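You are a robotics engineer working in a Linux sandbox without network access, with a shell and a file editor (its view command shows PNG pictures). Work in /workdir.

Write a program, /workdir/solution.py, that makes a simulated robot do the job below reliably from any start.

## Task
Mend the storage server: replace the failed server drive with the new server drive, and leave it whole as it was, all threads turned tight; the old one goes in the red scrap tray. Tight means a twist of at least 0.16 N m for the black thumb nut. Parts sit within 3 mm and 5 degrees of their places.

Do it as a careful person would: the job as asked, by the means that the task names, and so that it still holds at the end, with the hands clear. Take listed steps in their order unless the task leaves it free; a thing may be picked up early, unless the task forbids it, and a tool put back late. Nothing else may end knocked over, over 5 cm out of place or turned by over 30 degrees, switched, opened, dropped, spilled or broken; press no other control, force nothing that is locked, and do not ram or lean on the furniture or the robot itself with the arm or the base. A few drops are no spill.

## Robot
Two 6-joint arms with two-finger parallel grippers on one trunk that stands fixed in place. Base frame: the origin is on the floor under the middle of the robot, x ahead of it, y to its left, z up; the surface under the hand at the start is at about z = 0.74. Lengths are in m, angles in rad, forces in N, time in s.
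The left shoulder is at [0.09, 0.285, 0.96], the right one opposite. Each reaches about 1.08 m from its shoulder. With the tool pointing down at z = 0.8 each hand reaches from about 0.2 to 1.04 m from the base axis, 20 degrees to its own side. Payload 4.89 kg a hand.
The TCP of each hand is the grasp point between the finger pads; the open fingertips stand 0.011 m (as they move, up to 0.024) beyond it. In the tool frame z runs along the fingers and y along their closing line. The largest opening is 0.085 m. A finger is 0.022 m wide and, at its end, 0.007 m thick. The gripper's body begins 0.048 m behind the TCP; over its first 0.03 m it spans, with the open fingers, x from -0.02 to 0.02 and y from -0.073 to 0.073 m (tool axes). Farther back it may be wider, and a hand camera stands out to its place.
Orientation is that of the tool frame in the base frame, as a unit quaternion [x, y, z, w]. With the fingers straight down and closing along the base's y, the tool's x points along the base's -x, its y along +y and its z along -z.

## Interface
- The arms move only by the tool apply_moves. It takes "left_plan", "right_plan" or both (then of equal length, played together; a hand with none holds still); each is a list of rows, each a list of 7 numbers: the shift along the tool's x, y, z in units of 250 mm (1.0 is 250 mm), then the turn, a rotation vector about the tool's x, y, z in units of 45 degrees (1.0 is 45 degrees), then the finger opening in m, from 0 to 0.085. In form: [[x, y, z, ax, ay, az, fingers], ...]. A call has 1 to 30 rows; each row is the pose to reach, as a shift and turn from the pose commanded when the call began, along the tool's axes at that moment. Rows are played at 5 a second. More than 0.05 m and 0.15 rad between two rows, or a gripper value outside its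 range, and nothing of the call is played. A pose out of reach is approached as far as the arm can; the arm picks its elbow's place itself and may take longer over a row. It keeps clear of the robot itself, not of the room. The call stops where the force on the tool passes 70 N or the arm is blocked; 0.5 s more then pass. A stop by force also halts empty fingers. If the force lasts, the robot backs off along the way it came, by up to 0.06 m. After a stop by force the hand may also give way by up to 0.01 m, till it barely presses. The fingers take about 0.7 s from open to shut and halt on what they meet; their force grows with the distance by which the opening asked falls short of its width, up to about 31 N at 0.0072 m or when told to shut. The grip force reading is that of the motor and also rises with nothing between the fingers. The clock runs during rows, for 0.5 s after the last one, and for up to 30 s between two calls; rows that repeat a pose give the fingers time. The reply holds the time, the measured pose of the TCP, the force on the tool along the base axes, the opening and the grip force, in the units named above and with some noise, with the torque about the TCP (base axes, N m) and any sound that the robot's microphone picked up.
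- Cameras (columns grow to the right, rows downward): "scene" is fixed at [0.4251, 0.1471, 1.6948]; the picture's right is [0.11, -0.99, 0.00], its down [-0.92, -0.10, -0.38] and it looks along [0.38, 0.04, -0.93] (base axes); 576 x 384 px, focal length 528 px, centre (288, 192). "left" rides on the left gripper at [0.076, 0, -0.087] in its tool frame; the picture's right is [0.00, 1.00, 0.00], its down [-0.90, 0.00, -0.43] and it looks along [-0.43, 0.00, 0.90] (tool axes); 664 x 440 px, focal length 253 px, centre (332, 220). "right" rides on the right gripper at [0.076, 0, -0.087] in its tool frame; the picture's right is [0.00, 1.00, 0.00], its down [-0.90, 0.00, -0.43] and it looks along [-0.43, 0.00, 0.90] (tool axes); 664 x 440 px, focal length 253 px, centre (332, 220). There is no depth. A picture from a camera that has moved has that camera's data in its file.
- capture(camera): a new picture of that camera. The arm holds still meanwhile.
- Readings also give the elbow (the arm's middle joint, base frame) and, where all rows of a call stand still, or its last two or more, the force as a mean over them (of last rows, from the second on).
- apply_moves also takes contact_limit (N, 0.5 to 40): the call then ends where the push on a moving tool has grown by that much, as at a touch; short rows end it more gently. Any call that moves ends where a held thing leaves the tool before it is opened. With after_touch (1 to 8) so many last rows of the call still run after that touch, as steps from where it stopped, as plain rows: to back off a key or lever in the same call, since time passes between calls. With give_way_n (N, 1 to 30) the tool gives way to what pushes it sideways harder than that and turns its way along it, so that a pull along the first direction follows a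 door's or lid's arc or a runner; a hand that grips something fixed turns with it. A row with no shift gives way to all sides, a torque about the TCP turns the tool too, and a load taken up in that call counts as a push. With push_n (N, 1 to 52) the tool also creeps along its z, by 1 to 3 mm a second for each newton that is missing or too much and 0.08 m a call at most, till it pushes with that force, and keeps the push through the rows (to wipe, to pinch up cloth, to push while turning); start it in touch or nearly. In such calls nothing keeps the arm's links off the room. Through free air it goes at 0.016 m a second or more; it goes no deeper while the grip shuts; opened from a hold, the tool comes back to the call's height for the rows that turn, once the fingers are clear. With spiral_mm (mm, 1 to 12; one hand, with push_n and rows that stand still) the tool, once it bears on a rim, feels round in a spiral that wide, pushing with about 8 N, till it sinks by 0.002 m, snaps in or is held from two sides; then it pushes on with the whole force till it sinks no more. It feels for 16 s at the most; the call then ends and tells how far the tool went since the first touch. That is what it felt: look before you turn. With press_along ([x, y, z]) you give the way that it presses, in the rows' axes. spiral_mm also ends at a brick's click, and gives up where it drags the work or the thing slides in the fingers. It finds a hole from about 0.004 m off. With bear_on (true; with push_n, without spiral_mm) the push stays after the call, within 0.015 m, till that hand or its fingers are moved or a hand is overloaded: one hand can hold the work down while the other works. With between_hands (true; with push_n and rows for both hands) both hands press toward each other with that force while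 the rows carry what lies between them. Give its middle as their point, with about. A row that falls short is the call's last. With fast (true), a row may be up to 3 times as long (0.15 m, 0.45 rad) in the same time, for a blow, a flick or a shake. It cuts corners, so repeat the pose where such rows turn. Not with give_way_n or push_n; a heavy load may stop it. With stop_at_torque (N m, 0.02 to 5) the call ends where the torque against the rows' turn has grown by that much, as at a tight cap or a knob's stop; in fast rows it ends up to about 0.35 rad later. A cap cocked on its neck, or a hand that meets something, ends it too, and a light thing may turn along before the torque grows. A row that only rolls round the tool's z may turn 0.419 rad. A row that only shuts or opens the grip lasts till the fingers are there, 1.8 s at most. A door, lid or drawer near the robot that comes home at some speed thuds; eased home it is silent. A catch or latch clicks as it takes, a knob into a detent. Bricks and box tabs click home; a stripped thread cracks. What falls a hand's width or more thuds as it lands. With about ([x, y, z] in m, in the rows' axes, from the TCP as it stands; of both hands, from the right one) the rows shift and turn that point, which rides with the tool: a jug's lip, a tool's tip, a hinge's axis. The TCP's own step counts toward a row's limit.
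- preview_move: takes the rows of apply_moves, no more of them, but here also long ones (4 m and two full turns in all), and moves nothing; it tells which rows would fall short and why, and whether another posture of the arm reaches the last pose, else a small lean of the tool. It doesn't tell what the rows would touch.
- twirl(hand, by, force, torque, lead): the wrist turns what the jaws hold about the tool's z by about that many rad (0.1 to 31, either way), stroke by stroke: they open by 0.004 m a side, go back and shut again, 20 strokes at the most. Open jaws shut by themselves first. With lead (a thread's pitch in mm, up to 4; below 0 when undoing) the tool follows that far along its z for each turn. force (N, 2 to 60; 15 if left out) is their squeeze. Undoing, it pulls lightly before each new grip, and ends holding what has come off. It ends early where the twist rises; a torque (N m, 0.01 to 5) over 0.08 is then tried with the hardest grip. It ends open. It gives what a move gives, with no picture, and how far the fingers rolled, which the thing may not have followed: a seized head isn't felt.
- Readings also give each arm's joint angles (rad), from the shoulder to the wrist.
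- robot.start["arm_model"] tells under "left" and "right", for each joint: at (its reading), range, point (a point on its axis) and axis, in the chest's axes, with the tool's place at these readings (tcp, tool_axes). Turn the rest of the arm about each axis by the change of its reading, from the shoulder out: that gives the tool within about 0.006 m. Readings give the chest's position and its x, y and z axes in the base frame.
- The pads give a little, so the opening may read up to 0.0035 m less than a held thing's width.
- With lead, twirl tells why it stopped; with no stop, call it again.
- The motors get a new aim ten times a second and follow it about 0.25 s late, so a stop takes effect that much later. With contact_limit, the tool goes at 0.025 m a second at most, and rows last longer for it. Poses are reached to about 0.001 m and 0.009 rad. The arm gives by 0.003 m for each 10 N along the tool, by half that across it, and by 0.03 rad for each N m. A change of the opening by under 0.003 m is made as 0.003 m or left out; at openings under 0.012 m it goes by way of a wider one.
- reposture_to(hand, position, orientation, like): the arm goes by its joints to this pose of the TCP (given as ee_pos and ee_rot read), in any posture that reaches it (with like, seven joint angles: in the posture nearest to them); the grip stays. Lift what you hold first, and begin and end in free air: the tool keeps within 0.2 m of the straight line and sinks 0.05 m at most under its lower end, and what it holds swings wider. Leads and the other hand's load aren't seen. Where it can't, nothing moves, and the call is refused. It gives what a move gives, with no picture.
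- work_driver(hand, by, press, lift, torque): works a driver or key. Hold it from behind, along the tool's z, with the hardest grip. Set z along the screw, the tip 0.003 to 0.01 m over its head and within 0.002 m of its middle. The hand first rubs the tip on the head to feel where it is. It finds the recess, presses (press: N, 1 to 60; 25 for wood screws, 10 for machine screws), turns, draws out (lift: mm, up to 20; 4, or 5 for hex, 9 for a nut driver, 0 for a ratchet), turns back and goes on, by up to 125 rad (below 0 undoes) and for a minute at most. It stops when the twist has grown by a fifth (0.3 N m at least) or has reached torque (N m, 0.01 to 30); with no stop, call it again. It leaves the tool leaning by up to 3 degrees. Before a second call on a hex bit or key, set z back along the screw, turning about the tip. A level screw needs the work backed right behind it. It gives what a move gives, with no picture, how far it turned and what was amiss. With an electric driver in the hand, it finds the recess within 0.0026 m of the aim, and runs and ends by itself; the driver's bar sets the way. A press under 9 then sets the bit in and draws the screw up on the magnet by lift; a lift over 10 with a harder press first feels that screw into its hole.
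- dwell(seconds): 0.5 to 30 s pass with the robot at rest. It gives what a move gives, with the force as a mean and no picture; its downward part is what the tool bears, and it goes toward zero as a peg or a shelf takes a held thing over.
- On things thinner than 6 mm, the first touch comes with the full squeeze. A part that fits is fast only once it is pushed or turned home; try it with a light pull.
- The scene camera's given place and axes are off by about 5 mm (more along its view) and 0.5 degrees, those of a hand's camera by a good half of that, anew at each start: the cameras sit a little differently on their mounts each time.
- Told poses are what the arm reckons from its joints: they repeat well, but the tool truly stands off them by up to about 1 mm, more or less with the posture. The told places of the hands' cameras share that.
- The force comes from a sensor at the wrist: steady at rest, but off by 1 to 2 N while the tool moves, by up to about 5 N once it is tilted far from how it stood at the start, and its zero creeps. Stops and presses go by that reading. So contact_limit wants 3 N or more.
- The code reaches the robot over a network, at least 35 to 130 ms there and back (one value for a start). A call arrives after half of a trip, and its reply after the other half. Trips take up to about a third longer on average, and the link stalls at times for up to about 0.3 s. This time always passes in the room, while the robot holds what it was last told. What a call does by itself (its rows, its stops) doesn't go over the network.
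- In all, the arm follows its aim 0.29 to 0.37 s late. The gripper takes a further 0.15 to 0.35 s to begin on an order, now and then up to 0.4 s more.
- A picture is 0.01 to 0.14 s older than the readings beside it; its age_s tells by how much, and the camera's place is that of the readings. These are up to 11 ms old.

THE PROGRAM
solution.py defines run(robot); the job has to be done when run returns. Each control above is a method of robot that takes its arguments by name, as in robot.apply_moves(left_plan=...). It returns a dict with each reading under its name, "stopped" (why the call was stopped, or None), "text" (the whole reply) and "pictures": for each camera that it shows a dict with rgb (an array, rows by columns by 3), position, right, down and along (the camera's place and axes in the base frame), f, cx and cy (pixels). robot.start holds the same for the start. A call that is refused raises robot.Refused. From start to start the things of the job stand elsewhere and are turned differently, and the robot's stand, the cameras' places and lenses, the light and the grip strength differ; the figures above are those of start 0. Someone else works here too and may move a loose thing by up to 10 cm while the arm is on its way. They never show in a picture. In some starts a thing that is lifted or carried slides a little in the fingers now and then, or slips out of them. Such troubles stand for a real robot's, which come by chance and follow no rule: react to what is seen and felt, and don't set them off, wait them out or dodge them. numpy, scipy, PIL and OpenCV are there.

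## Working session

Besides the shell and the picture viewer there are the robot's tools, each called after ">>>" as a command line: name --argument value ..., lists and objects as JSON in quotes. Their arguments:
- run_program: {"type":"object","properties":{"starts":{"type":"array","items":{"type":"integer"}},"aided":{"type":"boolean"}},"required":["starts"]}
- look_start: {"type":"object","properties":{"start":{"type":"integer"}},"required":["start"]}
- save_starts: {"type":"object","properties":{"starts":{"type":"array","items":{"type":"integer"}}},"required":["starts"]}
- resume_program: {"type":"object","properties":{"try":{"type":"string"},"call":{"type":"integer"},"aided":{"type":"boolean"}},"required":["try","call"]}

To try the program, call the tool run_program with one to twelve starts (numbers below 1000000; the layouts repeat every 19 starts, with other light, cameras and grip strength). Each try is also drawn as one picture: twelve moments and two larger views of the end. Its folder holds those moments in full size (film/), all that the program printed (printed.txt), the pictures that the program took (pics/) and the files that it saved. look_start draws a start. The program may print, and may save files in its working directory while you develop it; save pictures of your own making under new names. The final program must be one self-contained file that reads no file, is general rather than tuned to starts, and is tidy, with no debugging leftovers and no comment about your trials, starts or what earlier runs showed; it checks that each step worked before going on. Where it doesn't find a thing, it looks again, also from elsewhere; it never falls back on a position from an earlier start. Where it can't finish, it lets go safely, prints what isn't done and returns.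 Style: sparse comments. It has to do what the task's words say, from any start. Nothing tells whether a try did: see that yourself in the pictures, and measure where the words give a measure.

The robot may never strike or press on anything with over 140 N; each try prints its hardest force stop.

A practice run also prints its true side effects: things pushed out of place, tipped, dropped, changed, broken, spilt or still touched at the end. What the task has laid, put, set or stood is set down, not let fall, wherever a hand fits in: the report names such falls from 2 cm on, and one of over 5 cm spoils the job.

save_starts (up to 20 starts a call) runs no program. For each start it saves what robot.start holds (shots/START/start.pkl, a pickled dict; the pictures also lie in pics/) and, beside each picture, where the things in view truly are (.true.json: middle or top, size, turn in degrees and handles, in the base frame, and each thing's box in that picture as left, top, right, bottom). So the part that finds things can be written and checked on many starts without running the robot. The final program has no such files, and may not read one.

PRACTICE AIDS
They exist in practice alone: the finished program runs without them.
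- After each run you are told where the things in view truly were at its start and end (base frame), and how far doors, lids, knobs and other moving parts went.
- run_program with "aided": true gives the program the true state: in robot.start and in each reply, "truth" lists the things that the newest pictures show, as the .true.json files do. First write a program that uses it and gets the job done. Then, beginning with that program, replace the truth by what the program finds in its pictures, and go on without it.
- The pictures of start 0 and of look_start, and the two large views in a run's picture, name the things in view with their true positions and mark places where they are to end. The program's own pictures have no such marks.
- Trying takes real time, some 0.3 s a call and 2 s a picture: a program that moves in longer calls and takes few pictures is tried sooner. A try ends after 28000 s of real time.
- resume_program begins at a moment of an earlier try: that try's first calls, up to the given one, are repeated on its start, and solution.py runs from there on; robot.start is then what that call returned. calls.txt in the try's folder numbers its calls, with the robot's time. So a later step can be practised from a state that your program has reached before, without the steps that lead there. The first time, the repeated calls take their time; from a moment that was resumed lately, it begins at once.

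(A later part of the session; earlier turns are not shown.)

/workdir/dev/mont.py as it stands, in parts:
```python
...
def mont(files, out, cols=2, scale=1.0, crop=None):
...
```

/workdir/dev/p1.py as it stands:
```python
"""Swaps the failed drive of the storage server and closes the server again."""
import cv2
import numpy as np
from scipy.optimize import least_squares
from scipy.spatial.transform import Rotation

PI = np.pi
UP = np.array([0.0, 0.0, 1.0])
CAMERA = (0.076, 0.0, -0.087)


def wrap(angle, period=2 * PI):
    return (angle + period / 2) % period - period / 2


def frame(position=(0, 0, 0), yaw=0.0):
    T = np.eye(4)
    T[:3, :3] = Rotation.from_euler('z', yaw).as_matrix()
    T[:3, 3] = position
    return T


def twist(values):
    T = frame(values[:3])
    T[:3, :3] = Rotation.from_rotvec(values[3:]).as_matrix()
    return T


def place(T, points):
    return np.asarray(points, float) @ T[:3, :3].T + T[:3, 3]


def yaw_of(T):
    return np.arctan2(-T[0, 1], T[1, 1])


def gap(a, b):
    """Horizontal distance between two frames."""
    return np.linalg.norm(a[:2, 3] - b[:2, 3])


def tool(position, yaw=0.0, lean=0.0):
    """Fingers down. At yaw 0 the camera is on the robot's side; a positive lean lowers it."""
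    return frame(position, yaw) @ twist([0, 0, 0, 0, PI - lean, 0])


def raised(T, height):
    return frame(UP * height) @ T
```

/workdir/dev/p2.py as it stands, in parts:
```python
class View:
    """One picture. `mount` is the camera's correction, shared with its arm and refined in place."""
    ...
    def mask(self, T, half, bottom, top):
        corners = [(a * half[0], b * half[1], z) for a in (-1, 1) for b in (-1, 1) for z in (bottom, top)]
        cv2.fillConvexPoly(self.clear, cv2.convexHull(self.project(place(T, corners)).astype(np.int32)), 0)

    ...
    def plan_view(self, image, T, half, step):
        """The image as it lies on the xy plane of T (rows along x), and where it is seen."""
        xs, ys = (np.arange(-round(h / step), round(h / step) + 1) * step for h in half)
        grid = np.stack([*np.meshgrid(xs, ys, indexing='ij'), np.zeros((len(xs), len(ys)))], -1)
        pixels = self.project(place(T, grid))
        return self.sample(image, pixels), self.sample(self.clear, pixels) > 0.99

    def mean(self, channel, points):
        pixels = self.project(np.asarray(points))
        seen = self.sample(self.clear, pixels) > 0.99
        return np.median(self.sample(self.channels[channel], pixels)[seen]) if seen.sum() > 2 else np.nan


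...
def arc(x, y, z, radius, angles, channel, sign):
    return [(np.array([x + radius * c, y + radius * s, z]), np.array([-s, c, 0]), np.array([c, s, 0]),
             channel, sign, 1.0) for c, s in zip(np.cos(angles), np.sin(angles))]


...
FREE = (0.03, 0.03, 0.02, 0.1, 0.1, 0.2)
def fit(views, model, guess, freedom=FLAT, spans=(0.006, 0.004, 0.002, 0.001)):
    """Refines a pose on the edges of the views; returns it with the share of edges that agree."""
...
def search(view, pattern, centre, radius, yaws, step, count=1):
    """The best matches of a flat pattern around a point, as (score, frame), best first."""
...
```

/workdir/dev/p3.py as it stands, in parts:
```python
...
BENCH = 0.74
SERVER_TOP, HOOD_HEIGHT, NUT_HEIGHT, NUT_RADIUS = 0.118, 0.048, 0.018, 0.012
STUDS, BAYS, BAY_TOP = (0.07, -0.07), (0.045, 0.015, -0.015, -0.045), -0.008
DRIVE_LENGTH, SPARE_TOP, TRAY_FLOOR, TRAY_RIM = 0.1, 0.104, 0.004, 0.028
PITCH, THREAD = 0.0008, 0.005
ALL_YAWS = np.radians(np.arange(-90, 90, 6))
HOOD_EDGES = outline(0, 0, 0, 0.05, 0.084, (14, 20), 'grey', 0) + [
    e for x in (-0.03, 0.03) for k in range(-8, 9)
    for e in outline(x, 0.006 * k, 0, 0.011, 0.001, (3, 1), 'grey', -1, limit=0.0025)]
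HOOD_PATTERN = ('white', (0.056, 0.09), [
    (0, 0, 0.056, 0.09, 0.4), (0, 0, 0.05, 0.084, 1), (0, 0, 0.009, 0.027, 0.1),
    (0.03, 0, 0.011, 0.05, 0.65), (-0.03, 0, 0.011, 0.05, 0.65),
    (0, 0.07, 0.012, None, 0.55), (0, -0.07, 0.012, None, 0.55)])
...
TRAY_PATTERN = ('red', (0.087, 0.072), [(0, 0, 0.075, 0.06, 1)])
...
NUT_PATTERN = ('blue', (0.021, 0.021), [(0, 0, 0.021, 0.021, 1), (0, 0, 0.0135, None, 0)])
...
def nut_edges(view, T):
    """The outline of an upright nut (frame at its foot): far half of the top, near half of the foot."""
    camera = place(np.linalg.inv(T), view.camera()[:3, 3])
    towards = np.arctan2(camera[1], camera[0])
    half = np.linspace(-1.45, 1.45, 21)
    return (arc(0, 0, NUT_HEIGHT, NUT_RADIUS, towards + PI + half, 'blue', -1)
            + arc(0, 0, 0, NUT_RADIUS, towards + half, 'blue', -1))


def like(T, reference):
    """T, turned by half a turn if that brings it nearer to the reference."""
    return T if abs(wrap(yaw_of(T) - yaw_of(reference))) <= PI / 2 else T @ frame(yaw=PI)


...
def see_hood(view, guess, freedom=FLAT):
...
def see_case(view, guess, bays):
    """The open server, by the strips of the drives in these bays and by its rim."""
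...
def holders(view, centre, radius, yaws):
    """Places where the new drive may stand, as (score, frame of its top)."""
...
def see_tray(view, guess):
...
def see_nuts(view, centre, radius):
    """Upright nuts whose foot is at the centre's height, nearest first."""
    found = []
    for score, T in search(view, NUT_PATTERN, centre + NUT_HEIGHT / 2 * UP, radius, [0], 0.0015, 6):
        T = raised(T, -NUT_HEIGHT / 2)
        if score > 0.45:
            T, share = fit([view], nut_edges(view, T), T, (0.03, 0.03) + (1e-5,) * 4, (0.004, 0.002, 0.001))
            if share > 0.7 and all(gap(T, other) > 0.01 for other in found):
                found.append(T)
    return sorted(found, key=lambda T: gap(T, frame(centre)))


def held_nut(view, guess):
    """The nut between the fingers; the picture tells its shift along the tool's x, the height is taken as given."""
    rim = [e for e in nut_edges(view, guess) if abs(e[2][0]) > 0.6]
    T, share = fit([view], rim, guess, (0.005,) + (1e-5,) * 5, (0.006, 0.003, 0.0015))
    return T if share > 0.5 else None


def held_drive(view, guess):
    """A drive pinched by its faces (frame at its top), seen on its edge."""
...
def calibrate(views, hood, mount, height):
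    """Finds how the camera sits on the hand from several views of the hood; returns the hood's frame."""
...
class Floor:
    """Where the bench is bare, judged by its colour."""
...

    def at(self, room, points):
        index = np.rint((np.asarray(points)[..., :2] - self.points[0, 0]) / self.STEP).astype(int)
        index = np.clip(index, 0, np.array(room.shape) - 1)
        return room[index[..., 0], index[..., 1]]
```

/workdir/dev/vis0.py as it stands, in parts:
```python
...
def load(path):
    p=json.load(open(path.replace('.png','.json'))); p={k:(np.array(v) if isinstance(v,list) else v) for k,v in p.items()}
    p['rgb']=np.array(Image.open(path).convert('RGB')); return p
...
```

```bash
cd /workdir && python3 - <<'E'
s=open('dev/p3.py').read()
s=s.replace("SERVER_TOP, HOOD_HEIGHT, NUT_HEIGHT, NUT_RADIUS = 0.118, 0.048, 0.018, 0.012","SERVER_TOP, HOOD_HEIGHT = 0.118, 0.048\nNUT_HEIGHT, NUT_COLLAR, NUT_RADIUS = 0.018, 0.005, 0.0117")
s=s.replace("+ arc(0, 0, 0, NUT_RADIUS,","+ arc(0, 0, NUT_COLLAR, NUT_RADIUS,").replace("near half of the foot.","near half of the knurl's base.")
s=s.replace("""    for score, T in search(view, NUT_PATTERN, centre + NUT_HEIGHT / 2 * UP, radius, [0], 0.0015, 6):
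        T = raised(T, -NUT_HEIGHT / 2)
""","""    middle = (NUT_HEIGHT + NUT_COLLAR) / 2
    for score, T in search(view, NUT_PATTERN, centre + middle * UP, radius, [0], 0.0015, 8):
        T = raised(T, -middle)
""").replace("if share > 0.7 and all(gap(T, other) > 0.01","if share > 0.65 and all(gap(T, other) > 0.01")
s=s.replace('''    def at(self, room, points):
        index = np.rint((np.asarray(points)[..., :2] - self.points[0, 0]) / self.STEP).astype(int)
        index = np.clip(index, 0, np.array(room.shape) - 1)
        return room[index[..., 0], index[..., 1]]
''','''    def places(self, boxes, half, yaws, margin, near):
        """Frames on the bench for a footprint, the roomiest (up to the margin) and nearest first."""
        room = self.room(boxes)
        ticks = np.arange(-20, 21) * self.STEP
        cells = np.stack(np.meshgrid(ticks, ticks, indexing='ij'), -1)
        cost = 0.03 * np.linalg.norm(self.points - near[:2], axis=-1) + 0.02 * self.points[..., 0]
        merits = []
        for rank, yaw in enumerate(yaws):
            footprint = np.all(np.abs(cells @ frame(yaw=yaw)[:2, :2]) <= half, -1)
            left = cv2.erode(room, footprint.astype(np.uint8))
            merits.append(np.where(left > 0.3 * margin, np.minimum(left, margin) - cost - 0.0002 * rank, -np.inf))
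        merits = np.array(merits)[:, ::2, ::2]
        for index in np.argsort(-merits, axis=None)[:np.isfinite(merits).sum()]:
            k, i, j = np.unravel_index(index, merits.shape)
            yield frame((*self.points[2 * i, 2 * j], self.origin[2]), yaws[k])
''')
open('dev/p3.py','w').write(s)
s=open('dev/p1.py').read()
s=s.replace('''def gap(a, b):''','''def lean_of(T):
    return np.arctan2(-T[2, 0], -T[2, 2])


def gap(a, b):''')
s+='''

def at_height(T, z):
    return raised(T, z - T[2, 3])
'''
open('dev/p1.py','w').write(s)
E
cat > dev/p4.py <<'E'


SHUT, WIDE = 0.0, 0.085
SAFE, CARRY = BENCH + 0.19, BENCH + 0.228


class Trouble(Exception):
    """A step did not work; it may be tried again."""


def clearance(pose, opening, boxes):
    """Least distance between the hand, taken as spheres, and upright boxes (frame, half size, top)."""
    half = opening / 2
    spheres = [(0, 0, -0.085, 0.04), (0, 0, -0.13, 0.043), (0, 0, -0.18, 0.05), (0, 0, -0.24, 0.06),
               (0.08, 0, -0.1, 0.03), (0.05, 0, -0.11, 0.025)]
    for side in (-1, 1):
        spheres += [(0, side * (half + 0.002), 0.008, 0.012), (0, side * (half + 0.006), -0.015, 0.014),
                    (0, side * (half + 0.012), -0.04, 0.018), (0, side * (0.025 + 0.7 * half), -0.065, 0.02)]
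    spheres = np.array(spheres)
    centres = place(pose, spheres[:, :3])
    least = np.inf
    for T, size, top in boxes:
        local = (centres[:, :2] - T[:2, 3]) @ frame(yaw=yaw_of(T))[:2, :2]
        beyond = np.maximum(np.column_stack([np.abs(local) - size, centres[:, 2] - top]), 0)
        least = min(least, np.min(np.linalg.norm(beyond, axis=1) - spheres[:, 3]))
    return least


def delivering(target, held, point=(0, 0, 0)):
    """The tool pose that brings a thing, held at `held` in the tool's frame, to the target."""
    pose = target @ np.linalg.inv(held)
    pose = tool((0, 0, 0), yaw_of(pose), lean_of(pose))
    pose[:3, 3] = place(target, point) - place(pose @ held, point)
    return pose


class Arm:
    def __init__(self, robot, hand):
        self.robot, self.hand = robot, hand
        self.side = 1 if hand == 'left' else -1
        self.shoulder = np.array([0.06, 0.42 * self.side, 0.96])
        self.rest = tool((0.45, 0.47 * self.side, 1.1))
        self.mount = np.zeros(6)
        self.opening, self.load, self.heard = WIDE, None, ''
        self.read(robot.start)

    def read(self, reply):
        self.pose = frame(reply[self.hand + '_ee_pos'])
        self.pose[:3, :3] = Rotation.from_quat(reply[self.hand + '_ee_rot']).as_matrix()
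        self.force = np.array(reply.get(self.hand + '_mean force', reply[self.hand + '_contact_force']))
        self.width = reply[self.hand + '_gripper_width']
        self.squeeze = reply[self.hand + '_grip_force']
        self.heard += ' '.join(line for line in reply.get('text', '').splitlines() if line.startswith('heard'))
        if self.load is not None and self.width < 0.5 * self.load:
            self.load = None
            raise Trouble('it slipped out of the fingers')
        return reply.get('stopped')

    @property
    def height(self):
        return self.pose[2, 3]

    def wrist(self, pose):
        """The wrist's place seen from the shoulder, and the azimuth of the arm's plane."""
        v = pose[:3, 3] - 0.242 * pose[:3, 2] - self.shoulder
        return v, np.arctan2(v[1], v[0]) + self.side * np.arcsin(0.134 / max(np.hypot(v[0], v[1]), 0.14))

    def yaw(self, pose):
        azimuth = self.wrist(pose)[1]
        return azimuth + wrap(yaw_of(pose) - azimuth)

    def slack(self, pose):
        """How much farther the arm could stretch at this pose."""
        v, azimuth = self.wrist(pose)
        normal = np.array([-np.sin(azimuth), np.cos(azimuth), 0])
        link = np.cross(pose[:3, 2], normal)
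        v = v - 0.1 * link / np.linalg.norm(link)
        return 0.817 - np.linalg.norm(v - normal * (v @ normal))

    def ease(self, poses):
        if any(abs(self.yaw(pose) - self.wrist(pose)[1]) > 2.93 for pose in poses):
            return -1.0
        return min(self.slack(pose) for pose in poses)

    def within(self, pose):
        pose = pose.copy()
        while self.slack(pose) < 0.008 and gap(pose, frame(self.shoulder)) > 0.3:
            pose[:2, 3] += 0.003 * (self.shoulder[:2] - pose[:2, 3]) / gap(pose, frame(self.shoulder))
        return pose

    def play(self, poses, **options):
        rows = []
        for pose in poses:
            local = np.linalg.inv(self.pose) @ pose
            turn = Rotation.from_matrix(local[:3, :3]).as_rotvec()
            rows.append([float(v) for v in (*local[:3, 3] / 0.25, *turn / (PI / 4), self.opening)])
        return self.read(self.robot.apply_moves(**{self.hand + '_plan': rows}, **options))

    def line(self, target, step):
        start = np.r_[self.pose[:3, 3], self.yaw(self.pose), lean_of(self.pose)]
        change = np.r_[target[:3, 3], self.yaw(target), lean_of(target)] - start
        count = int(np.ceil(max(np.linalg.norm(change[:3]) / step, np.linalg.norm(change[3:]) / 0.13, 1)))
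        return [tool(v[:3], *v[3:]) for v in start + change * np.arange(1, count + 1)[:, None] / count]

    def move(self, target, step=0.04, limit=None):
        """Goes straight to the target; returns whether a touch of `limit` newtons ended the move."""
        poses = self.line(target, step) + [target] * (0 if limit else 2)
        options = {'contact_limit': limit} if limit else {}
        for first in range(0, len(poses), 22):
            stopped = self.play(poses[first:first + 22], **options)
            if stopped and limit and 'as much as was asked' in stopped:
                return True
            if stopped:
                raise Trouble(f'the {self.hand} arm was stopped: {stopped}')
        if np.linalg.norm(self.pose[:3, 3] - target[:3, 3]) > 0.006:
            raise Trouble(f'the {self.hand} arm fell short')
        return False

    def lower(self, target):
        """Goes to a pose where nothing should be in the way, feeling for what is."""
        for _ in range(2):
            if not self.move(target, 0.004, limit=5) or self.height < target[2, 3] + 0.002:
                return
            self.move(raised(self.pose, 0.004))
        raise Trouble('something is in the way')

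    def touch(self, target, beyond=0.008, limit=4):
        """Goes down slowly till it bears; returns how far above the target that was."""
        if not self.move(raised(target, -beyond), 0.0015, limit):
            return -np.inf
        return self.height - target[2, 3]

    def rise(self, height=SAFE):
        if self.height < height - 0.04:
            self.move(self.within(at_height(self.pose, height - 0.03)), 0.025)
        if self.height < height - 0.004:
            self.move(self.within(at_height(self.pose, height)), 0.025)

    def travel(self, target, height=SAFE):
        self.rise(height)
        self.move(self.within(at_height(target, max(height, target[2, 3]))), 0.04 if self.load is None else 0.03)

    def park(self):
        if gap(self.pose, self.rest) > 0.01:
            self.travel(self.rest)

    def jaws(self, opening):
        self.opening, self.load = opening, None
        self.play([self.pose] * 2)

    def grasp(self, width):
        opening = self.opening
        self.jaws(SHUT)
        if abs(self.width - width) > 0.0035:
            self.jaws(opening)
            raise Trouble('the fingers missed it')
        self.load = width

    def twirl(self, **options):
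        self.load = None
        stopped = self.read(self.robot.twirl(hand=self.hand, force=30, **options))
        self.opening = SHUT if self.squeeze > 5 else self.width
        return stopped or ''

    def look(self):
        picture = self.robot.capture(camera=self.hand)['pictures'][self.hand]
        return View(picture, self.mount, self.pose, self.width)
E
cat > dev/p5.py <<'E'


NUT_GRIP, HOOD_GRIP, DRIVE_GRIP = 0.026, 0.027, -0.004
NUT_WIDTH, HANDLE_WIDTH, DRIVE_WIDTH, DRIVE_THICKNESS = 0.024, 0.016, 0.07, 0.0097
TIGHT = 0.24


def near(a, b, distance):
    return a is not None and gap(a, b) < distance and abs(wrap(yaw_of(a) - yaw_of(b))) < 10 * distance + 0.02


class Job:
    def __init__(self, robot):
        self.arms = Arm(robot, 'left'), Arm(robot, 'right')
        self.server = self.spare = self.tray = self.hood = self.floor = self.bay = None
        self.bench = BENCH
        self.nuts = []

    def use(self, arm):
        for other in self.arms:
            if other is not arm:
                other.park()
        return arm

    def boxes(self):
        """What stands on the bench, as (frame, half size, top)."""
        boxes = [(self.spare, (0.037, 0.008), SPARE_TOP), (self.spare, (0.06, 0.043), 0.008),
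                 (self.tray, (0.075, 0.06), TRAY_RIM)] + [(nut, (0.012, 0.012), NUT_HEIGHT) for nut in self.nuts]
        if self.hood is None:
            boxes += [(self.server, (0.05, 0.084), SERVER_TOP), (self.server, (0.012, 0.084), SERVER_TOP + 0.02)]
        else:
            boxes += [(self.server, (0.05, 0.084), SERVER_TOP - HOOD_HEIGHT), (self.server, (0.035, 0.073), SERVER_TOP),
                      (self.hood, (0.05, 0.084), HOOD_HEIGHT), (self.hood, (0.008, 0.025), HOOD_HEIGHT + 0.02)]
        return [(T, half, self.bench + top) for T, half, top in boxes]

    def choose(self, grips, stations, opening=None, arms=None):
        """The arm and the first of the grips with which it gets to all stations with room to spare."""
        best = (-np.inf, None, None)
        for arm in arms or self.arms:
            for rank, grip in enumerate(grips):
                poses = [station @ grip for station in stations]
                ease = arm.ease(poses)
                room = 1.0 if opening is None else clearance(poses[0], opening, self.tall_things(stations[0]))
                merit = min(ease, room, 0.02) + 0.01 * ease - 0.0005 * rank
                if merit > best[0]:
                    best = (merit, arm, grip)
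        if best[0] < -0.008:
            raise Trouble('no hand gets there')
        return best[1:]

    def tall_things(self, besides):
        return [box for box in self.boxes() if gap(box[0], besides) > 0.02]

    # Finding things

    def survey(self):
        """Finds the server, the new drive, the tray and the bare bench from high up."""
        for x, y in ((0.6, 0.2), (0.7, 0.17), (0.5, 0.25), (0.7, 0.3)):
            for arm in sorted(self.arms, key=lambda a: a.height):
                arm.travel(tool((x, y * arm.side, 1.15)))
            views = [arm.look() for arm in self.arms]
            middle = np.array([0.72, 0, self.bench])
            servers, spares, trays = [], [], []
            for view in views:
                for _, T in search(view, HOOD_PATTERN, middle + SERVER_TOP * UP, 0.32, ALL_YAWS, 0.003, 2):
                    fitted, share = fit([view], HOOD_EDGES, T, FREE)
                    servers.append((share, frame((*fitted[:2, 3], T[2, 3]), yaw_of(fitted))))
                spares += holders(view, middle + SPARE_TOP * UP, 0.35, ALL_YAWS)
                trays += search(view, TRAY_PATTERN, middle + TRAY_RIM * UP, 0.35, ALL_YAWS, 0.004)
            for name, found, least in (('server', servers, 0.62), ('spare', spares, 0.55), ('tray', trays, 0.75)):
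                score, T = max(found, key=lambda m: m[0], default=(0, None))
                known = getattr(self, name)
                if score > least:
                    setattr(self, name, T if known is None else like(T, known))
            if all(T is not None for T in (self.server, self.spare, self.tray)):
                self.floor = Floor(views, np.r_[self.server[:2, 3], self.bench])
                return
        raise Trouble('the server, the new drive or the tray is not to be seen')

    def calibrate_camera(self, arm):
        self.use(arm)
        views = []
        for x, y, z, yaw, lean in ((-0.04, 0, 0.14, 0, 0), (0, -0.04, 0.075, -1.4, 0), (0.02, 0, 0.075, 0, 0),
                                   (0, 0.04, 0.075, 1.4, 0), (0, 0, 0.085, 0, 0.4)):
            arm.travel(tool(self.server[:3, 3] + (x, y, z), yaw, lean))
            views.append(arm.look())
        hood = calibrate(views, self.server, arm.mount, self.server[2, 3])
        if hood is None:
            self.survey()
            raise Trouble('the views of the hood disagree')
        self.server = hood
        self.bench = hood[2, 3] - SERVER_TOP

    def look_around(self, arm, see, guess):
        for x, y, yaw in ((0, 0, 0), (-0.03, 0.1, 0.5), (-0.03, -0.1, -0.5), (0.08, 0, 0), (-0.12, 0, 0)):
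            arm.travel(tool((guess[0, 3] + x, guess[1, 3] + y, CARRY + 0.04), yaw))
            found = see(arm.look(), guess)
            if found is not None:
                return found
        raise Trouble('it is not to be seen')

    def sight(self, arm, see, guess, stance, height=SAFE):
        """Hovers at stance(thing) until the thing is seen where it was expected."""
        for _ in range(5):
            self.use(arm).travel(stance(guess), height)
            found = see(arm.look(), guess)
            if near(found, guess, 0.01):
                return found
            guess = self.look_around(arm, see, guess) if found is None else found
        raise Trouble('it does not keep still')

    def approach(self, see, guess, plan, opening):
        """Puts open fingers round a thing. plan(thing) gives the arm and the tool's pose in the thing's frame."""
        for _ in range(5):
            arm, grip = plan(guess)
            arm.opening = opening
            found = self.sight(arm, see, guess, lambda T: raised(T @ grip, 0.04))
            if near(found, guess, 0.02):
                if arm.height > (found @ grip)[2, 3] + 0.06:
                    arm.lower(raised(found @ grip, 0.035))
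                    arm.move(arm.pose)
                    guess, found = found, see(arm.look(), found)
                if near(found, guess, 0.02):
                    if gap(arm.pose, found @ grip) > 0.001:
                        arm.move(arm.within(raised(found @ grip, 0.035)))
                    arm.lower(found @ grip)
                    return arm, found
            guess = guess if found is None else found
        raise Trouble('it does not keep still')

    # Places for what is taken off

    def hood_place(self):
        yaws = yaw_of(self.server) + np.radians([0, 15, -15, 30, -30, 45, -45, 60, -60, 75, -75, 90, -90])
        for spot in self.floor.places(self.boxes(), (0.05, 0.084), yaws, 0.03, self.server[:3, 3]):
            spot = raised(spot, HOOD_HEIGHT)
            try:
                self.hood_grip(spot, self.server)
            except Trouble:
                continue
            return spot
        raise Trouble('there is no room for the hood')

    def hood_grip(self, *stations):
        grips = [tool(UP * HOOD_GRIP, side * PI / 2, lean) for lean in (0, 0.25) for side in (-1, 1)]
        if yaw_of(self.server) < 0:
            grips = [frame(yaw=PI) @ grip for grip in grips]
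        lifted = [at_height(T, CARRY - HOOD_GRIP) for T in stations]
        return self.choose(grips, list(stations) + lifted, 0.04)

    def nut_place(self, arm, start):
        boxes = self.boxes() + [(self.hood_place(), (0.05, 0.084), self.bench)]
        for spot in self.floor.places(boxes, (0, 0), [0], 0.05, start):
            for yaw in (0, 0.5, -0.5, 1.0, -1.0, 1.5, -1.5):
                pose = spot @ tool(UP * NUT_GRIP, yaw)
                if arm.ease([pose, at_height(pose, SAFE)]) > 0.02 and clearance(pose, 0.04, boxes) > 0.012:
                    return pose
        raise Trouble('there is no room for the nut')

    def set_down(self, arm, pose, height, opening):
        arm.travel(pose, height)
        arm.lower(raised(pose, 0.015))
        if not -0.005 < arm.touch(pose) < 0.016:
            raise Trouble('the bench is not where it should be')
        arm.jaws(opening)

    # The nuts

    def stud_grip(self, server, stud, arms=None):
        grips = [tool((0, stud, NUT_GRIP), yaw - yaw_of(server)) for yaw in (0, 0.8, -0.8)]
        return self.choose(grips, [server, raised(server, 0.03)], arms=arms)

    def nut_off(self, stud):
        arm, self.server = self.approach(see_hood, self.server, lambda T: self.stud_grip(T, stud), 0.04)
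        for _ in range(6):
            arm.twirl(by=-31, lead=-PITCH * 1000)
            if arm.opening == SHUT:
                break
        else:
            raise Trouble('the nut does not come off')
        arm.load = NUT_WIDTH
        if arm.move(raised(arm.pose, 0.015), 0.002, limit=6):
            arm.jaws(0.04)
            raise Trouble('the nut is still on its thread')
        pose = self.nut_place(arm, arm.pose[:3, 3])
        self.set_down(arm, pose, SAFE, 0.04)
        self.nuts.append(frame((*pose[:2, 3], self.bench)))
        arm.rise()

    def see_nut(self, view, guess):
        for radius in (0.01, 0.13):
            for nut in see_nuts(view, guess[:3, 3], radius):
                if gap(nut, self.server) > 0.06:
                    return nut
        return None

    def nut_on(self, stud):
        def plan(nut):
            grips = [tool(UP * NUT_GRIP, yaw) for yaw in (0, 0.5, -0.5, 1.0, -1.0, 1.5, -1.5)]
            seat = frame(place(self.server, (0, stud, 0.03)))
            return self.choose(grips, [nut, seat], 0.04)
        seat = self.server @ frame((0, stud, 0))
        arm, nut = self.approach(self.see_nut, min(self.nuts, key=lambda T: gap(T, seat)), plan, 0.04)
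        arm.grasp(NUT_WIDTH)
        self.nuts.pop(int(np.argmin([gap(T, nut) for T in self.nuts])))
        grip = self.stud_grip(self.server, stud, [arm])[1]
        self.server = self.sight(arm, see_hood, self.server, lambda T: raised(T @ grip, 0.045))
        arm.move(raised(self.server @ grip, 0.025))
        view = arm.look()
        held = held_nut(view, frame(arm.pose[:3, 3] - NUT_GRIP * UP, yaw_of(arm.pose)))
        server = see_hood(view, self.server)
        if held is None or not near(server, self.server, 0.003):
            raise Trouble('the nut or the hood is not to be seen')
        pose = delivering(frame(place(server, (0, stud, THREAD)), yaw_of(held)), np.linalg.inv(arm.pose) @ held)
        arm.move(raised(pose, 0.012))
        above = arm.touch(pose, 0.004)
        if above > 0.002:
            raise Trouble('the nut is not on the stud')
        start = arm.height
        for _ in range(6):
            if 'torque' in arm.twirl(by=31, lead=PITCH * 1000, torque=TIGHT):
                break
        else:
            raise Trouble('the nut does not get tight')
        if start - arm.height < 0.7 * THREAD:
            raise Trouble('the nut is tight too early')
        arm.jaws(0.04)
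        arm.rise()

    # The hood

    def hood_off(self):
        self.survey()
        spot = self.hood_place()
        arm, self.server = self.approach(see_hood, self.server, lambda T: self.hood_grip(T, spot), 0.04)
        arm.grasp(HANDLE_WIDTH)
        held = np.linalg.inv(arm.pose) @ self.server
        if arm.move(raised(arm.pose, 0.02), 0.002, limit=12):
            arm.jaws(0.04)
            raise Trouble('the hood sticks')
        self.set_down(arm, delivering(spot, held), CARRY, 0.04)
        self.hood = spot
        arm.rise()

    def see_open_server(self, view, guess):
        return see_case(view, guess, BAYS)

    def hood_on(self):
        arm, self.hood = self.approach(see_hood, self.hood, lambda T: self.hood_grip(T, self.server), 0.04)
        arm.grasp(HANDLE_WIDTH)
        held = np.linalg.inv(arm.pose) @ self.hood

        def see(view, guess):
            view.mask(view.tool @ held, (0.055, 0.09), -HOOD_HEIGHT, 0.003)
            return self.see_open_server(view, guess)
        aside = frame((-0.13, 0, 0))
        self.server = self.sight(arm, see, self.server, lambda T: delivering(T @ aside, held), CARRY)
        arm.travel(delivering(self.server, held), CARRY)
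        hood = see_hood(arm.look(), arm.pose @ held, (0.003, 0.01, 0.01, 0.1, 0.01, 0.01))
        if hood is None:
            raise Trouble('the hood in the hand is not to be seen')
        pose = delivering(self.server, np.linalg.inv(arm.pose) @ hood)
        arm.move(arm.within(at_height(pose, CARRY)))
        arm.lower(raised(pose, 0.016))
        above = arm.touch(pose, 0.005, 5)
        if above > 0.003:
            raise Trouble('the hood does not go on')
        arm.jaws(0.04)
        self.hood = None
        arm.rise()

    # The drives

    def find_failed_drive(self):
        arm, grip = self.choose([tool(UP * 0.07, 0, 0.2)], [self.server])
        self.server = self.sight(arm, self.see_open_server, self.server, lambda T: T @ grip)
        view = arm.look()
        redness = []
        for bay in BAYS:
            points = place(self.server, [(x, bay, BAY_TOP) for x in np.linspace(-0.028, 0.028, 29)])
            redness.append(view.mean('red', points) - view.mean('green', points))
        if np.sum(np.array(redness) > 0) != 1:
            raise Trouble('no single drive is marked red')
        self.bay = BAYS[int(np.nanargmax(redness))]

    def laying(self, tray, arms):
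        """The arm, and the tool's pose when the failed drive has been laid flat in the tray."""
        grips = []
        for skew in (0, 0.12, -0.12):
            for turn, lean in ((0, 0.5), (PI, -0.5)):
                for heading in (0, PI):
                    pinch = frame((0, 0, TRAY_FLOOR - TRAY_RIM + 0.016), heading) @ frame((-0.04, 0, 0), skew)
                    grips.append(pinch @ tool((0, 0, 0), turn, lean) @ frame((0, 0, -0.009)))
        return self.choose(grips, [tray, raised(tray, 0.1)], 0.08, arms)

    def drive_out(self):
        def plan(server):
            arms = []
            for arm in self.arms:
                try:
                    arms.append(self.laying(self.tray, [arm])[0])
                except Trouble:
                    pass
            grips = [tool((0, self.bay, BAY_TOP + DRIVE_GRIP), side * PI / 2) for side in (-1, 1)]
            return self.choose(grips[::-1] if yaw_of(server) < 0 else grips, [server, raised(server, 0.09)], arms=arms)
        arm, self.server = self.approach(self.see_open_server, self.server, plan, WIDE)
        arm.grasp(DRIVE_WIDTH)
        held = np.linalg.inv(arm.pose) @ self.server @ frame((0, self.bay, BAY_TOP))
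        arm.heard = ''
        arm.move(raised(arm.pose, 0.012), 0.001)
        arm.move(raised(arm.pose, 0.065), 0.01)

        def see(view, guess):
            view.mask(view.tool @ held, (0.038, 0.008), -DRIVE_LENGTH - 0.01, 0)
            return see_tray(view, guess)
        self.tray = self.sight(arm, see, self.tray, lambda T: tool(T[:3, 3] + (0.04, 0, 0)), CARRY)
        end = self.tray @ self.laying(self.tray, [arm])[1]
        ahead = end[:3, 2] * (1, 1, 0) / np.linalg.norm(end[:2, 2])
        floor = self.bench + TRAY_FLOOR
        length = DRIVE_LENGTH - 0.013
        tip = place(end, (0, 0, 0.009)) + length * ahead

        def pivoted(angle):
            pinch = tip - length * np.cos(angle) * ahead
            pinch[2] = floor + length * np.sin(angle) + 0.005 * np.cos(angle)
            return frame(pinch - place(end, (0, 0, 0.009))) @ end
        steep = PI / 2 - abs(lean_of(end))
        arm.travel(pivoted(steep), CARRY)
        arm.lower(raised(pivoted(steep), 0.02))
        above = arm.touch(pivoted(steep))
        if not -0.006 < above < 0.02:
            raise Trouble('the floor of the tray is not where it should be')
        length += above / np.sin(steep)
        arm.play([pivoted(angle) for angle in np.linspace(steep, np.arcsin(0.011 / length), 24)])
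        arm.jaws(0.08)
        arm.rise()

    def drive_in(self):
        others = [bay for bay in BAYS if bay != self.bay]
        slot = frame((0, self.bay, BAY_TOP))

        def plan(spare):
            grips = [tool(UP * 0.002, 0, lean) for lean in (0.2, 0.3, 0.4, 0.5, 0.6, 0)]
            return self.choose(grips, [spare, raised(spare, 0.05), self.server @ slot, raised(self.server @ slot, 0.08)], 0.03)
        arm, self.spare = self.approach(see_spare, self.spare, plan, 0.03)
        arm.grasp(DRIVE_THICKNESS)
        held = np.linalg.inv(arm.pose) @ self.spare
        arm.move(raised(arm.pose, 0.05), 0.008)

        def see(view, guess):
            view.mask(view.tool @ held, (0.04, 0.007), -DRIVE_LENGTH - 0.005, 0.002)
            return see_case(view, guess, others)
        self.server = self.sight(arm, see, self.server, lambda T: delivering(T @ slot @ frame((-0.11, 0, 0)), held), CARRY)
        drive = held_drive(arm.look(), arm.pose @ held)
        if drive is None:
            raise Trouble('the drive in the hand is not to be seen')
        held = np.linalg.inv(arm.pose) @ drive
        tip = (0, 0, -DRIVE_LENGTH)
        arm.travel(delivering(self.server @ slot, held, tip), CARRY)
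        arm.lower(raised(delivering(self.server @ slot, held, tip), 0.075))
        arm.move(arm.pose)
        server = see(arm.look(), self.server)
        if not near(server, self.server, 0.004):
            raise Trouble('the server has moved')
        self.server = server
        pose = delivering(server @ slot, held, tip)
        arm.move(raised(pose, 0.068))
        arm.heard = ''
        if arm.move(raised(pose, 0.008), 0.002, limit=5):
            raise Trouble('the drive catches on its guide')
        arm.play([arm.pose] * 15, push_n=20)
        if abs(arm.height - pose[2, 3]) > 0.002:
            raise Trouble('the drive is not home')
        arm.jaws(0.02)
        arm.rise()

    def steps(self):
        yield 'finding the parts', self.survey
        for arm in self.arms:
            yield f'checking the {arm.hand} camera', lambda: self.calibrate_camera(arm)
        yield 'finding free bench', self.survey
        for stud in STUDS:
            yield 'taking off a nut', lambda: self.nut_off(stud)
        yield 'taking off the hood', self.hood_off
        yield 'finding the failed drive', self.find_failed_drive
        yield 'scrapping the failed drive', self.drive_out
        yield 'fitting the new drive', self.drive_in
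        yield 'putting on the hood', self.hood_on
        for stud in STUDS:
            yield 'tightening a nut', lambda: self.nut_on(stud)


def run(robot):
    job = Job(robot)
    for name, step in job.steps():
        print(name)
        try:
            step()
        except (Trouble, robot.Refused) as trouble:
            print('NOT DONE', name, trouble)
            return
    for arm in job.arms:
        arm.park()
    print('done')
E
cat > dev/dbg.py <<'E'


# ---------------------------------------------------------------- development logging
import pickle as _pk, sys as _sys
np.set_printoptions(precision=1, suppress=True, linewidth=200)
_S = dict(t=0, truth={}, n=0, calls=0)
_LOG = open('log.txt', 'w')
def _p(*a):
    print('%4d %4.0f' % (_S['calls'], _S['t']), *a, file=_LOG, flush=True)
def _f(T):
    if T is None: return 'None'
    return '(%.1f %.1f %.1f | %.1f)' % (*(T[:3, 3] * 1000), np.degrees(yaw_of(T)))
_read = Arm.read
def _read2(self, reply):
    _S['t'] = reply.get('time', 0); _S['calls'] += 1
    try:
        return _read(self, reply)
    finally:
        extra = [l[:150] for l in reply.get('text', '').split('\n') if not l.startswith(('left', 'right', 'chest', 'time')) and l.strip()]
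        extra = ['touch' if 'as much as was asked' in l else l for l in extra]
        fr = _sys._getframe(1); names = []
        while fr and len(names) < 3:
            if fr.f_code.co_name not in ('play', '<lambda>') and not fr.f_code.co_name.startswith('_'): names.append(fr.f_code.co_name)
            fr = fr.f_back
        _p(self.hand[0], '<'.join(names), _f(self.pose), 'ln %.0f' % np.degrees(lean_of(self.pose)), 'F', self.force, 'w %.1f g %.0f' % (self.width * 1000, self.squeeze), *(extra if _S['calls'] > 2 else []))
Arm.read = _read2
def _look(self):
    r = self.robot.capture(camera=self.hand); _S['calls'] += 1; _S['n'] += 1
    pic = r['pictures'][self.hand]
    _S['truth'] = r.get('truth', [])
    ok, jpg = cv2.imencode('.png', pic['rgb'])
    _pk.dump(dict(pic={**pic, 'rgb': jpg}, hand=self.hand, pose=self.pose, w=self.width, mount=self.mount.copy(), truth=_S['truth'], call=_S['calls']), open('v%03d.pkl' % _S['n'], 'wb'))
    _p('   LOOK v%03d' % _S['n'], ' '.join('%s%s' % (t['name'].replace('server ', '').replace('black thumb ', '').replace(' ', '_'), '(%.0f %.0f %.0f|%.0f%s)' % (*(1000 * np.array(t['centre'])), t['yaw'] + 90, ' tilt %d' % t['tilt'] if t.get('tilt') else '')) for t in _S['truth'] if 'centre' in t and any(k in t['name'] for k in ('server', 'black')) and not (t['name'] == 'server drive' and abs(t['centre'][2] - 0.8) < 0.0005)))
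    return View(pic, self.mount, self.pose, self.width)
Arm.look = _look
def _wrap(name):
    fn = globals()[name]
    def w(*a, **k):
        r = fn(*a, **k)
        if name.startswith('held') and r is not None:
            d = np.linalg.inv(a[1]) @ r
            _p('     ', name, 'shift', d[:3, 3] * 1000, 'rot', np.degrees(Rotation.from_matrix(d[:3, :3]).as_rotvec()))
        else:
            _p('     ', name, [_f(T) for T in r] if isinstance(r, list) else _f(r), (a[2] * 1000) if name == 'calibrate' else '')
        return r
    globals()[name] = w
for _n in ('see_hood', 'see_case', 'see_spare', 'see_tray', 'see_nuts', 'held_nut', 'held_drive', 'calibrate'):
    _wrap(_n)
_print = print
def print(*a, **k):
    if 'file' not in k: _print('=====', *a, file=_LOG, flush=True); a = ('%d@%.0f' % (_S['calls'], _S['t']),) + a
    _print(*a, **k)
E
cat > dev/build.sh <<'E'
#!/bin/bash
cd /workdir
cat dev/p1.py dev/p2.py dev/p3.py dev/p4.py dev/p5.py > solution.py
for f in "$@"; do cat dev/$f.py >> solution.py; done
python3 -c "import ast;ast.parse(open('solution.py').read())" && wc -l solution.py
E
chmod +x dev/build.sh; dev/build.sh dbg; python3 dev/t5.py | tail -14
```

```text
1093 solution.py
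    case [0.03 0.21 0.   0.11]
131_left.png nuts [array([750.01, 280.65])] on hood []
137_left.png nuts [array([819.29, 280.75])] on hood []
142_left.png nuts [array([819.4, 281. ])] on hood []
145_left.png nuts [array([819.77, 281.14])] on hood []
150_left.png nuts [array([819.19, 280.86])] on hood [array([833.97, 185.94])]
137_left.png held nut [array([-0.71, -0.  , -0.  ]), array([-0.7, -0. , -0. ])] hood [ 0.62 -0.5   0.   -0.2 ]
140_left.png held nut [array([-0.49, -0.  ,  0.  ]), array([-0.49, -0.  ,  0.  ])] hood [ 0.31 -0.29  0.   -0.08]
028_left.png held nut [array([-0.96,  0.  , -0.  ]), array([-0.94,  0.  , -0.  ])] hood [ 0.55 -0.22 -0.    0.02]
015_left.png held nut [array([ 1.16, -0.  ,  0.  ]), array([ 1.16, -0.  ,  0.  ])] hood None
033_left.png held nut [array([ 0.52, -0.  ,  0.  ]), array([ 0.52, -0.  , -0.  ])] hood None
119_left.png held hood (array([ 0.27,  0.22, -0.64]), array([ 0.37, -0.12, -0.05]))
123_left.png held hood (array([ 0.17,  0.14, -0.6 ]), array([ 0.15,  0.09, -0.02]))
125_left.png held hood (array([ 0.21,  0.15, -0.52]), array([ 0.27, -0.17, -0.  ]))
```

```bash
cd /workdir && cat > dev/t7.py <<'E'
import pickle,sys,time,json,glob
exec(''.join(open(f'dev/p{i}.py').read() for i in (1,2,3,4,5)))
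sys.path.insert(0,'dev'); from mont import mont
np.set_printoptions(precision=3,suppress=True,linewidth=150)
class R:
    start=pickle.load(open('shots/0/start.pkl','rb'))
def mk(v):
    T=np.eye(4); T[:3,:3]=v['R']; T[:3,3]=v['p']
    return View(v['pic'],None,T,v['w'])
ims=[]
def d(arm,g): return '%s y%.0f l%.0f'%(arm.hand[0],np.degrees(yaw_of(g)),np.degrees(lean_of(g)))
for s in range(19):
    T={}
    for f in glob.glob(f'shots/{s}/pics/*.true.json'):
        dd=json.load(open(f)); dd=dd if isinstance(dd,list) else dd.get('things',dd)
        for t in dd: T.setdefault(t['name']+('*' if 'top' in t else ''),t)
    def g(n,z): t=T[n]; return frame([*t.get('centre',t.get('top'))[:2],z],wrap(np.radians(t['yaw']+90),PI))
    J=Job(R); J.server=g('server hood',.858); J.spare=g('server drive',.844); J.tray=g('red scrap tray*',.768)
    out=[J.stud_grip(J.server,k)[0].hand[0] for k in STUDS]
    if s in (0,3,4,7,8,9,12,18):
        D=pickle.load(open(f'runs/010_start{s}/views.pkl','rb')); sv=[mk(v) for v in D['views'] if v['tag']=='survey']
        J.floor=Floor(sv,np.r_[J.server[:2,3],.74]); t=time.time()
        for k in STUDS:
            p=J.nut_place(J.stud_grip(J.server,k)[0],place(J.server,(0,k,0))); J.nuts.append(frame((*p[:2,3],.74))); out.append('%.0f'%np.degrees(yaw_of(p)))
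        spot=J.hood_place(); a,gr=J.hood_grip(J.server,spot); out.append('hood '+d(a,gr)+' %.1fs'%(time.time()-t)); J.hood=spot
        F=J.floor; im=sv[0].plan_view(sv[0].rgb,frame(F.origin),F.HALF,0.002)[0].astype(np.uint8).copy()
        for B,h,_ in J.boxes():
            c=place(B,[(a*h[0],b*h[1],0) for a,b in ((1,1),(1,-1),(-1,-1),(-1,1))])[:,:2]
            cv2.polylines(im,[np.int32(((c-F.points[0,0])/0.002)[:,::-1])],True,(255,255,0),1)
        ims.append(im[::-1,::-1][60:380,70:430])
    else: J.hood=frame((0,0,0))
    for a in J.arms:
        try:
            _,gr=J.laying(J.tray,[a]); out.append('lay '+d(a,J.tray@gr)+' c%.0f'%(1000*clearance(J.tray@gr,0.08,J.tall_things(J.tray))))
        except Trouble: pass
    out.append('out')
    for b in BAYS:
        out.append('/'.join('%.0f'%(1000*a.ease([raised(J.server,.09)@tool((0,b,-.012),PI/2)])) for a in J.arms))
    out.append('in')
    for b in BAYS[::3]:
        slot=frame((0,b,BAY_TOP)); grips=[tool(UP*0.002,0,l) for l in (0.2,0.3,0.4,0.5,0.6,0)]
        a,gr=J.choose(grips,[J.spare,raised(J.spare,.05),J.server@slot,raised(J.server@slot,.08)],0.03); out.append(d(a,gr))
    print(s,*out)
mont(ims,'tmp/a.png',4,1.2)
E
python3 dev/t7.py
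```

```text
0 l l -0 -0 hood l y90 l0 0.1s lay l y180 l-29 c20 lay r y180 l-29 c20 out 81/-67 74/-48 65/-29 56/-11 in l y-0 l11 l y-0 l11
1 l r lay l y-0 l29 c26 lay r y-0 l29 c26 out 90/-10 70/-3 49/3 28/9 in l y-0 l11 l y-0 l11
2 l l lay l y-0 l29 c23 lay r y-0 l29 c23 out 200/42 200/68 198/94 195/120 in l y-0 l11 l y-0 l11
3 l r -0 -0 hood l y-90 l0 0.1s lay l y180 l-29 c18 lay r y180 l-29 c18 out 191/133 172/147 153/160 133/173 in l y-0 l11 l y-0 l11
4 l l -57 29 hood l y90 l0 0.1s lay l y-0 l29 c42 lay r y-0 l29 c42 out 265/148 265/176 264/204 261/231 in l y-0 l11 l y-0 l11
5 l r lay l y7 l29 c16 lay r y7 l29 c16 out 88/42 67/49 46/56 24/61 in l y-0 l11 l y-0 l11
6 l l lay l y-0 l29 c67 lay r y-0 l29 c67 out 68/-79 58/-62 48/-45 38/-28 in l y-0 l11 l y-0 l11
7 l l -0 -0 hood l y90 l0 0.1s lay l y-0 l29 c34 lay r y-0 l29 c34 out 73/-67 68/-46 62/-25 55/-5 in l y-0 l11 l y-0 l11
8 l r -0 -0 hood r y-90 l0 0.1s lay r y-0 l29 c27 out 26/22 10/33 -7/44 -25/53 in l y-0 l11 l y-0 l17
9 l r -29 -0 hood r y-90 l0 0.1s lay r y-0 l29 c32 out 39/30 22/42 6/54 -12/64 in l y-0 l11 l y-0 l11
10 l r lay l y-0 l29 c30 lay r y-0 l29 c30 out 115/10 102/26 88/42 73/57 in l y-0 l11 l y-0 l11
11 l l lay l y-0 l29 c19 lay r y-0 l29 c19 out 195/45 188/68 180/90 170/111 in l y-0 l11 l y-0 l11
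12 r r 29 57 hood l y90 l0 0.1s lay l y-106 l29 c65 lay r y74 l29 c70 out 207/248 199/273 190/298 180/322 in l y-0 l11 l y-0 l11
13 l r lay l y-0 l29 c33 lay r y-0 l29 c33 out 160/47 147/65 133/81 118/97 in l y-0 l11 l y-0 l11
14 r r lay l y-0 l29 c24 lay r y-0 l29 c24 out 156/207 130/210 103/211 76/211 in r y-0 l11 r y-0 l11
15 l r lay l y-0 l29 c42 lay r y-0 l29 c42 out 139/122 125/140 110/157 95/174 in l y-0 l11 l y-0 l11
16 l r lay l y-0 l29 c30 lay r y-0 l29 c30 out 83/85 69/101 54/117 39/131 in l y-0 l11 r y-0 l11
17 l r lay l y-0 l29 c44 lay r y-0 l29 c44 out 108/53 101/74 93/96 84/116 in l y-0 l11 r y-0 l11
18 l l -0 -0 hood l y-90 l0 0.1s lay l y180 l-29 c19 lay r y180 l-29 c19 out 206/121 177/112 -1000/101 -1000/90 in l y-0 l11 l y-0 l11
```

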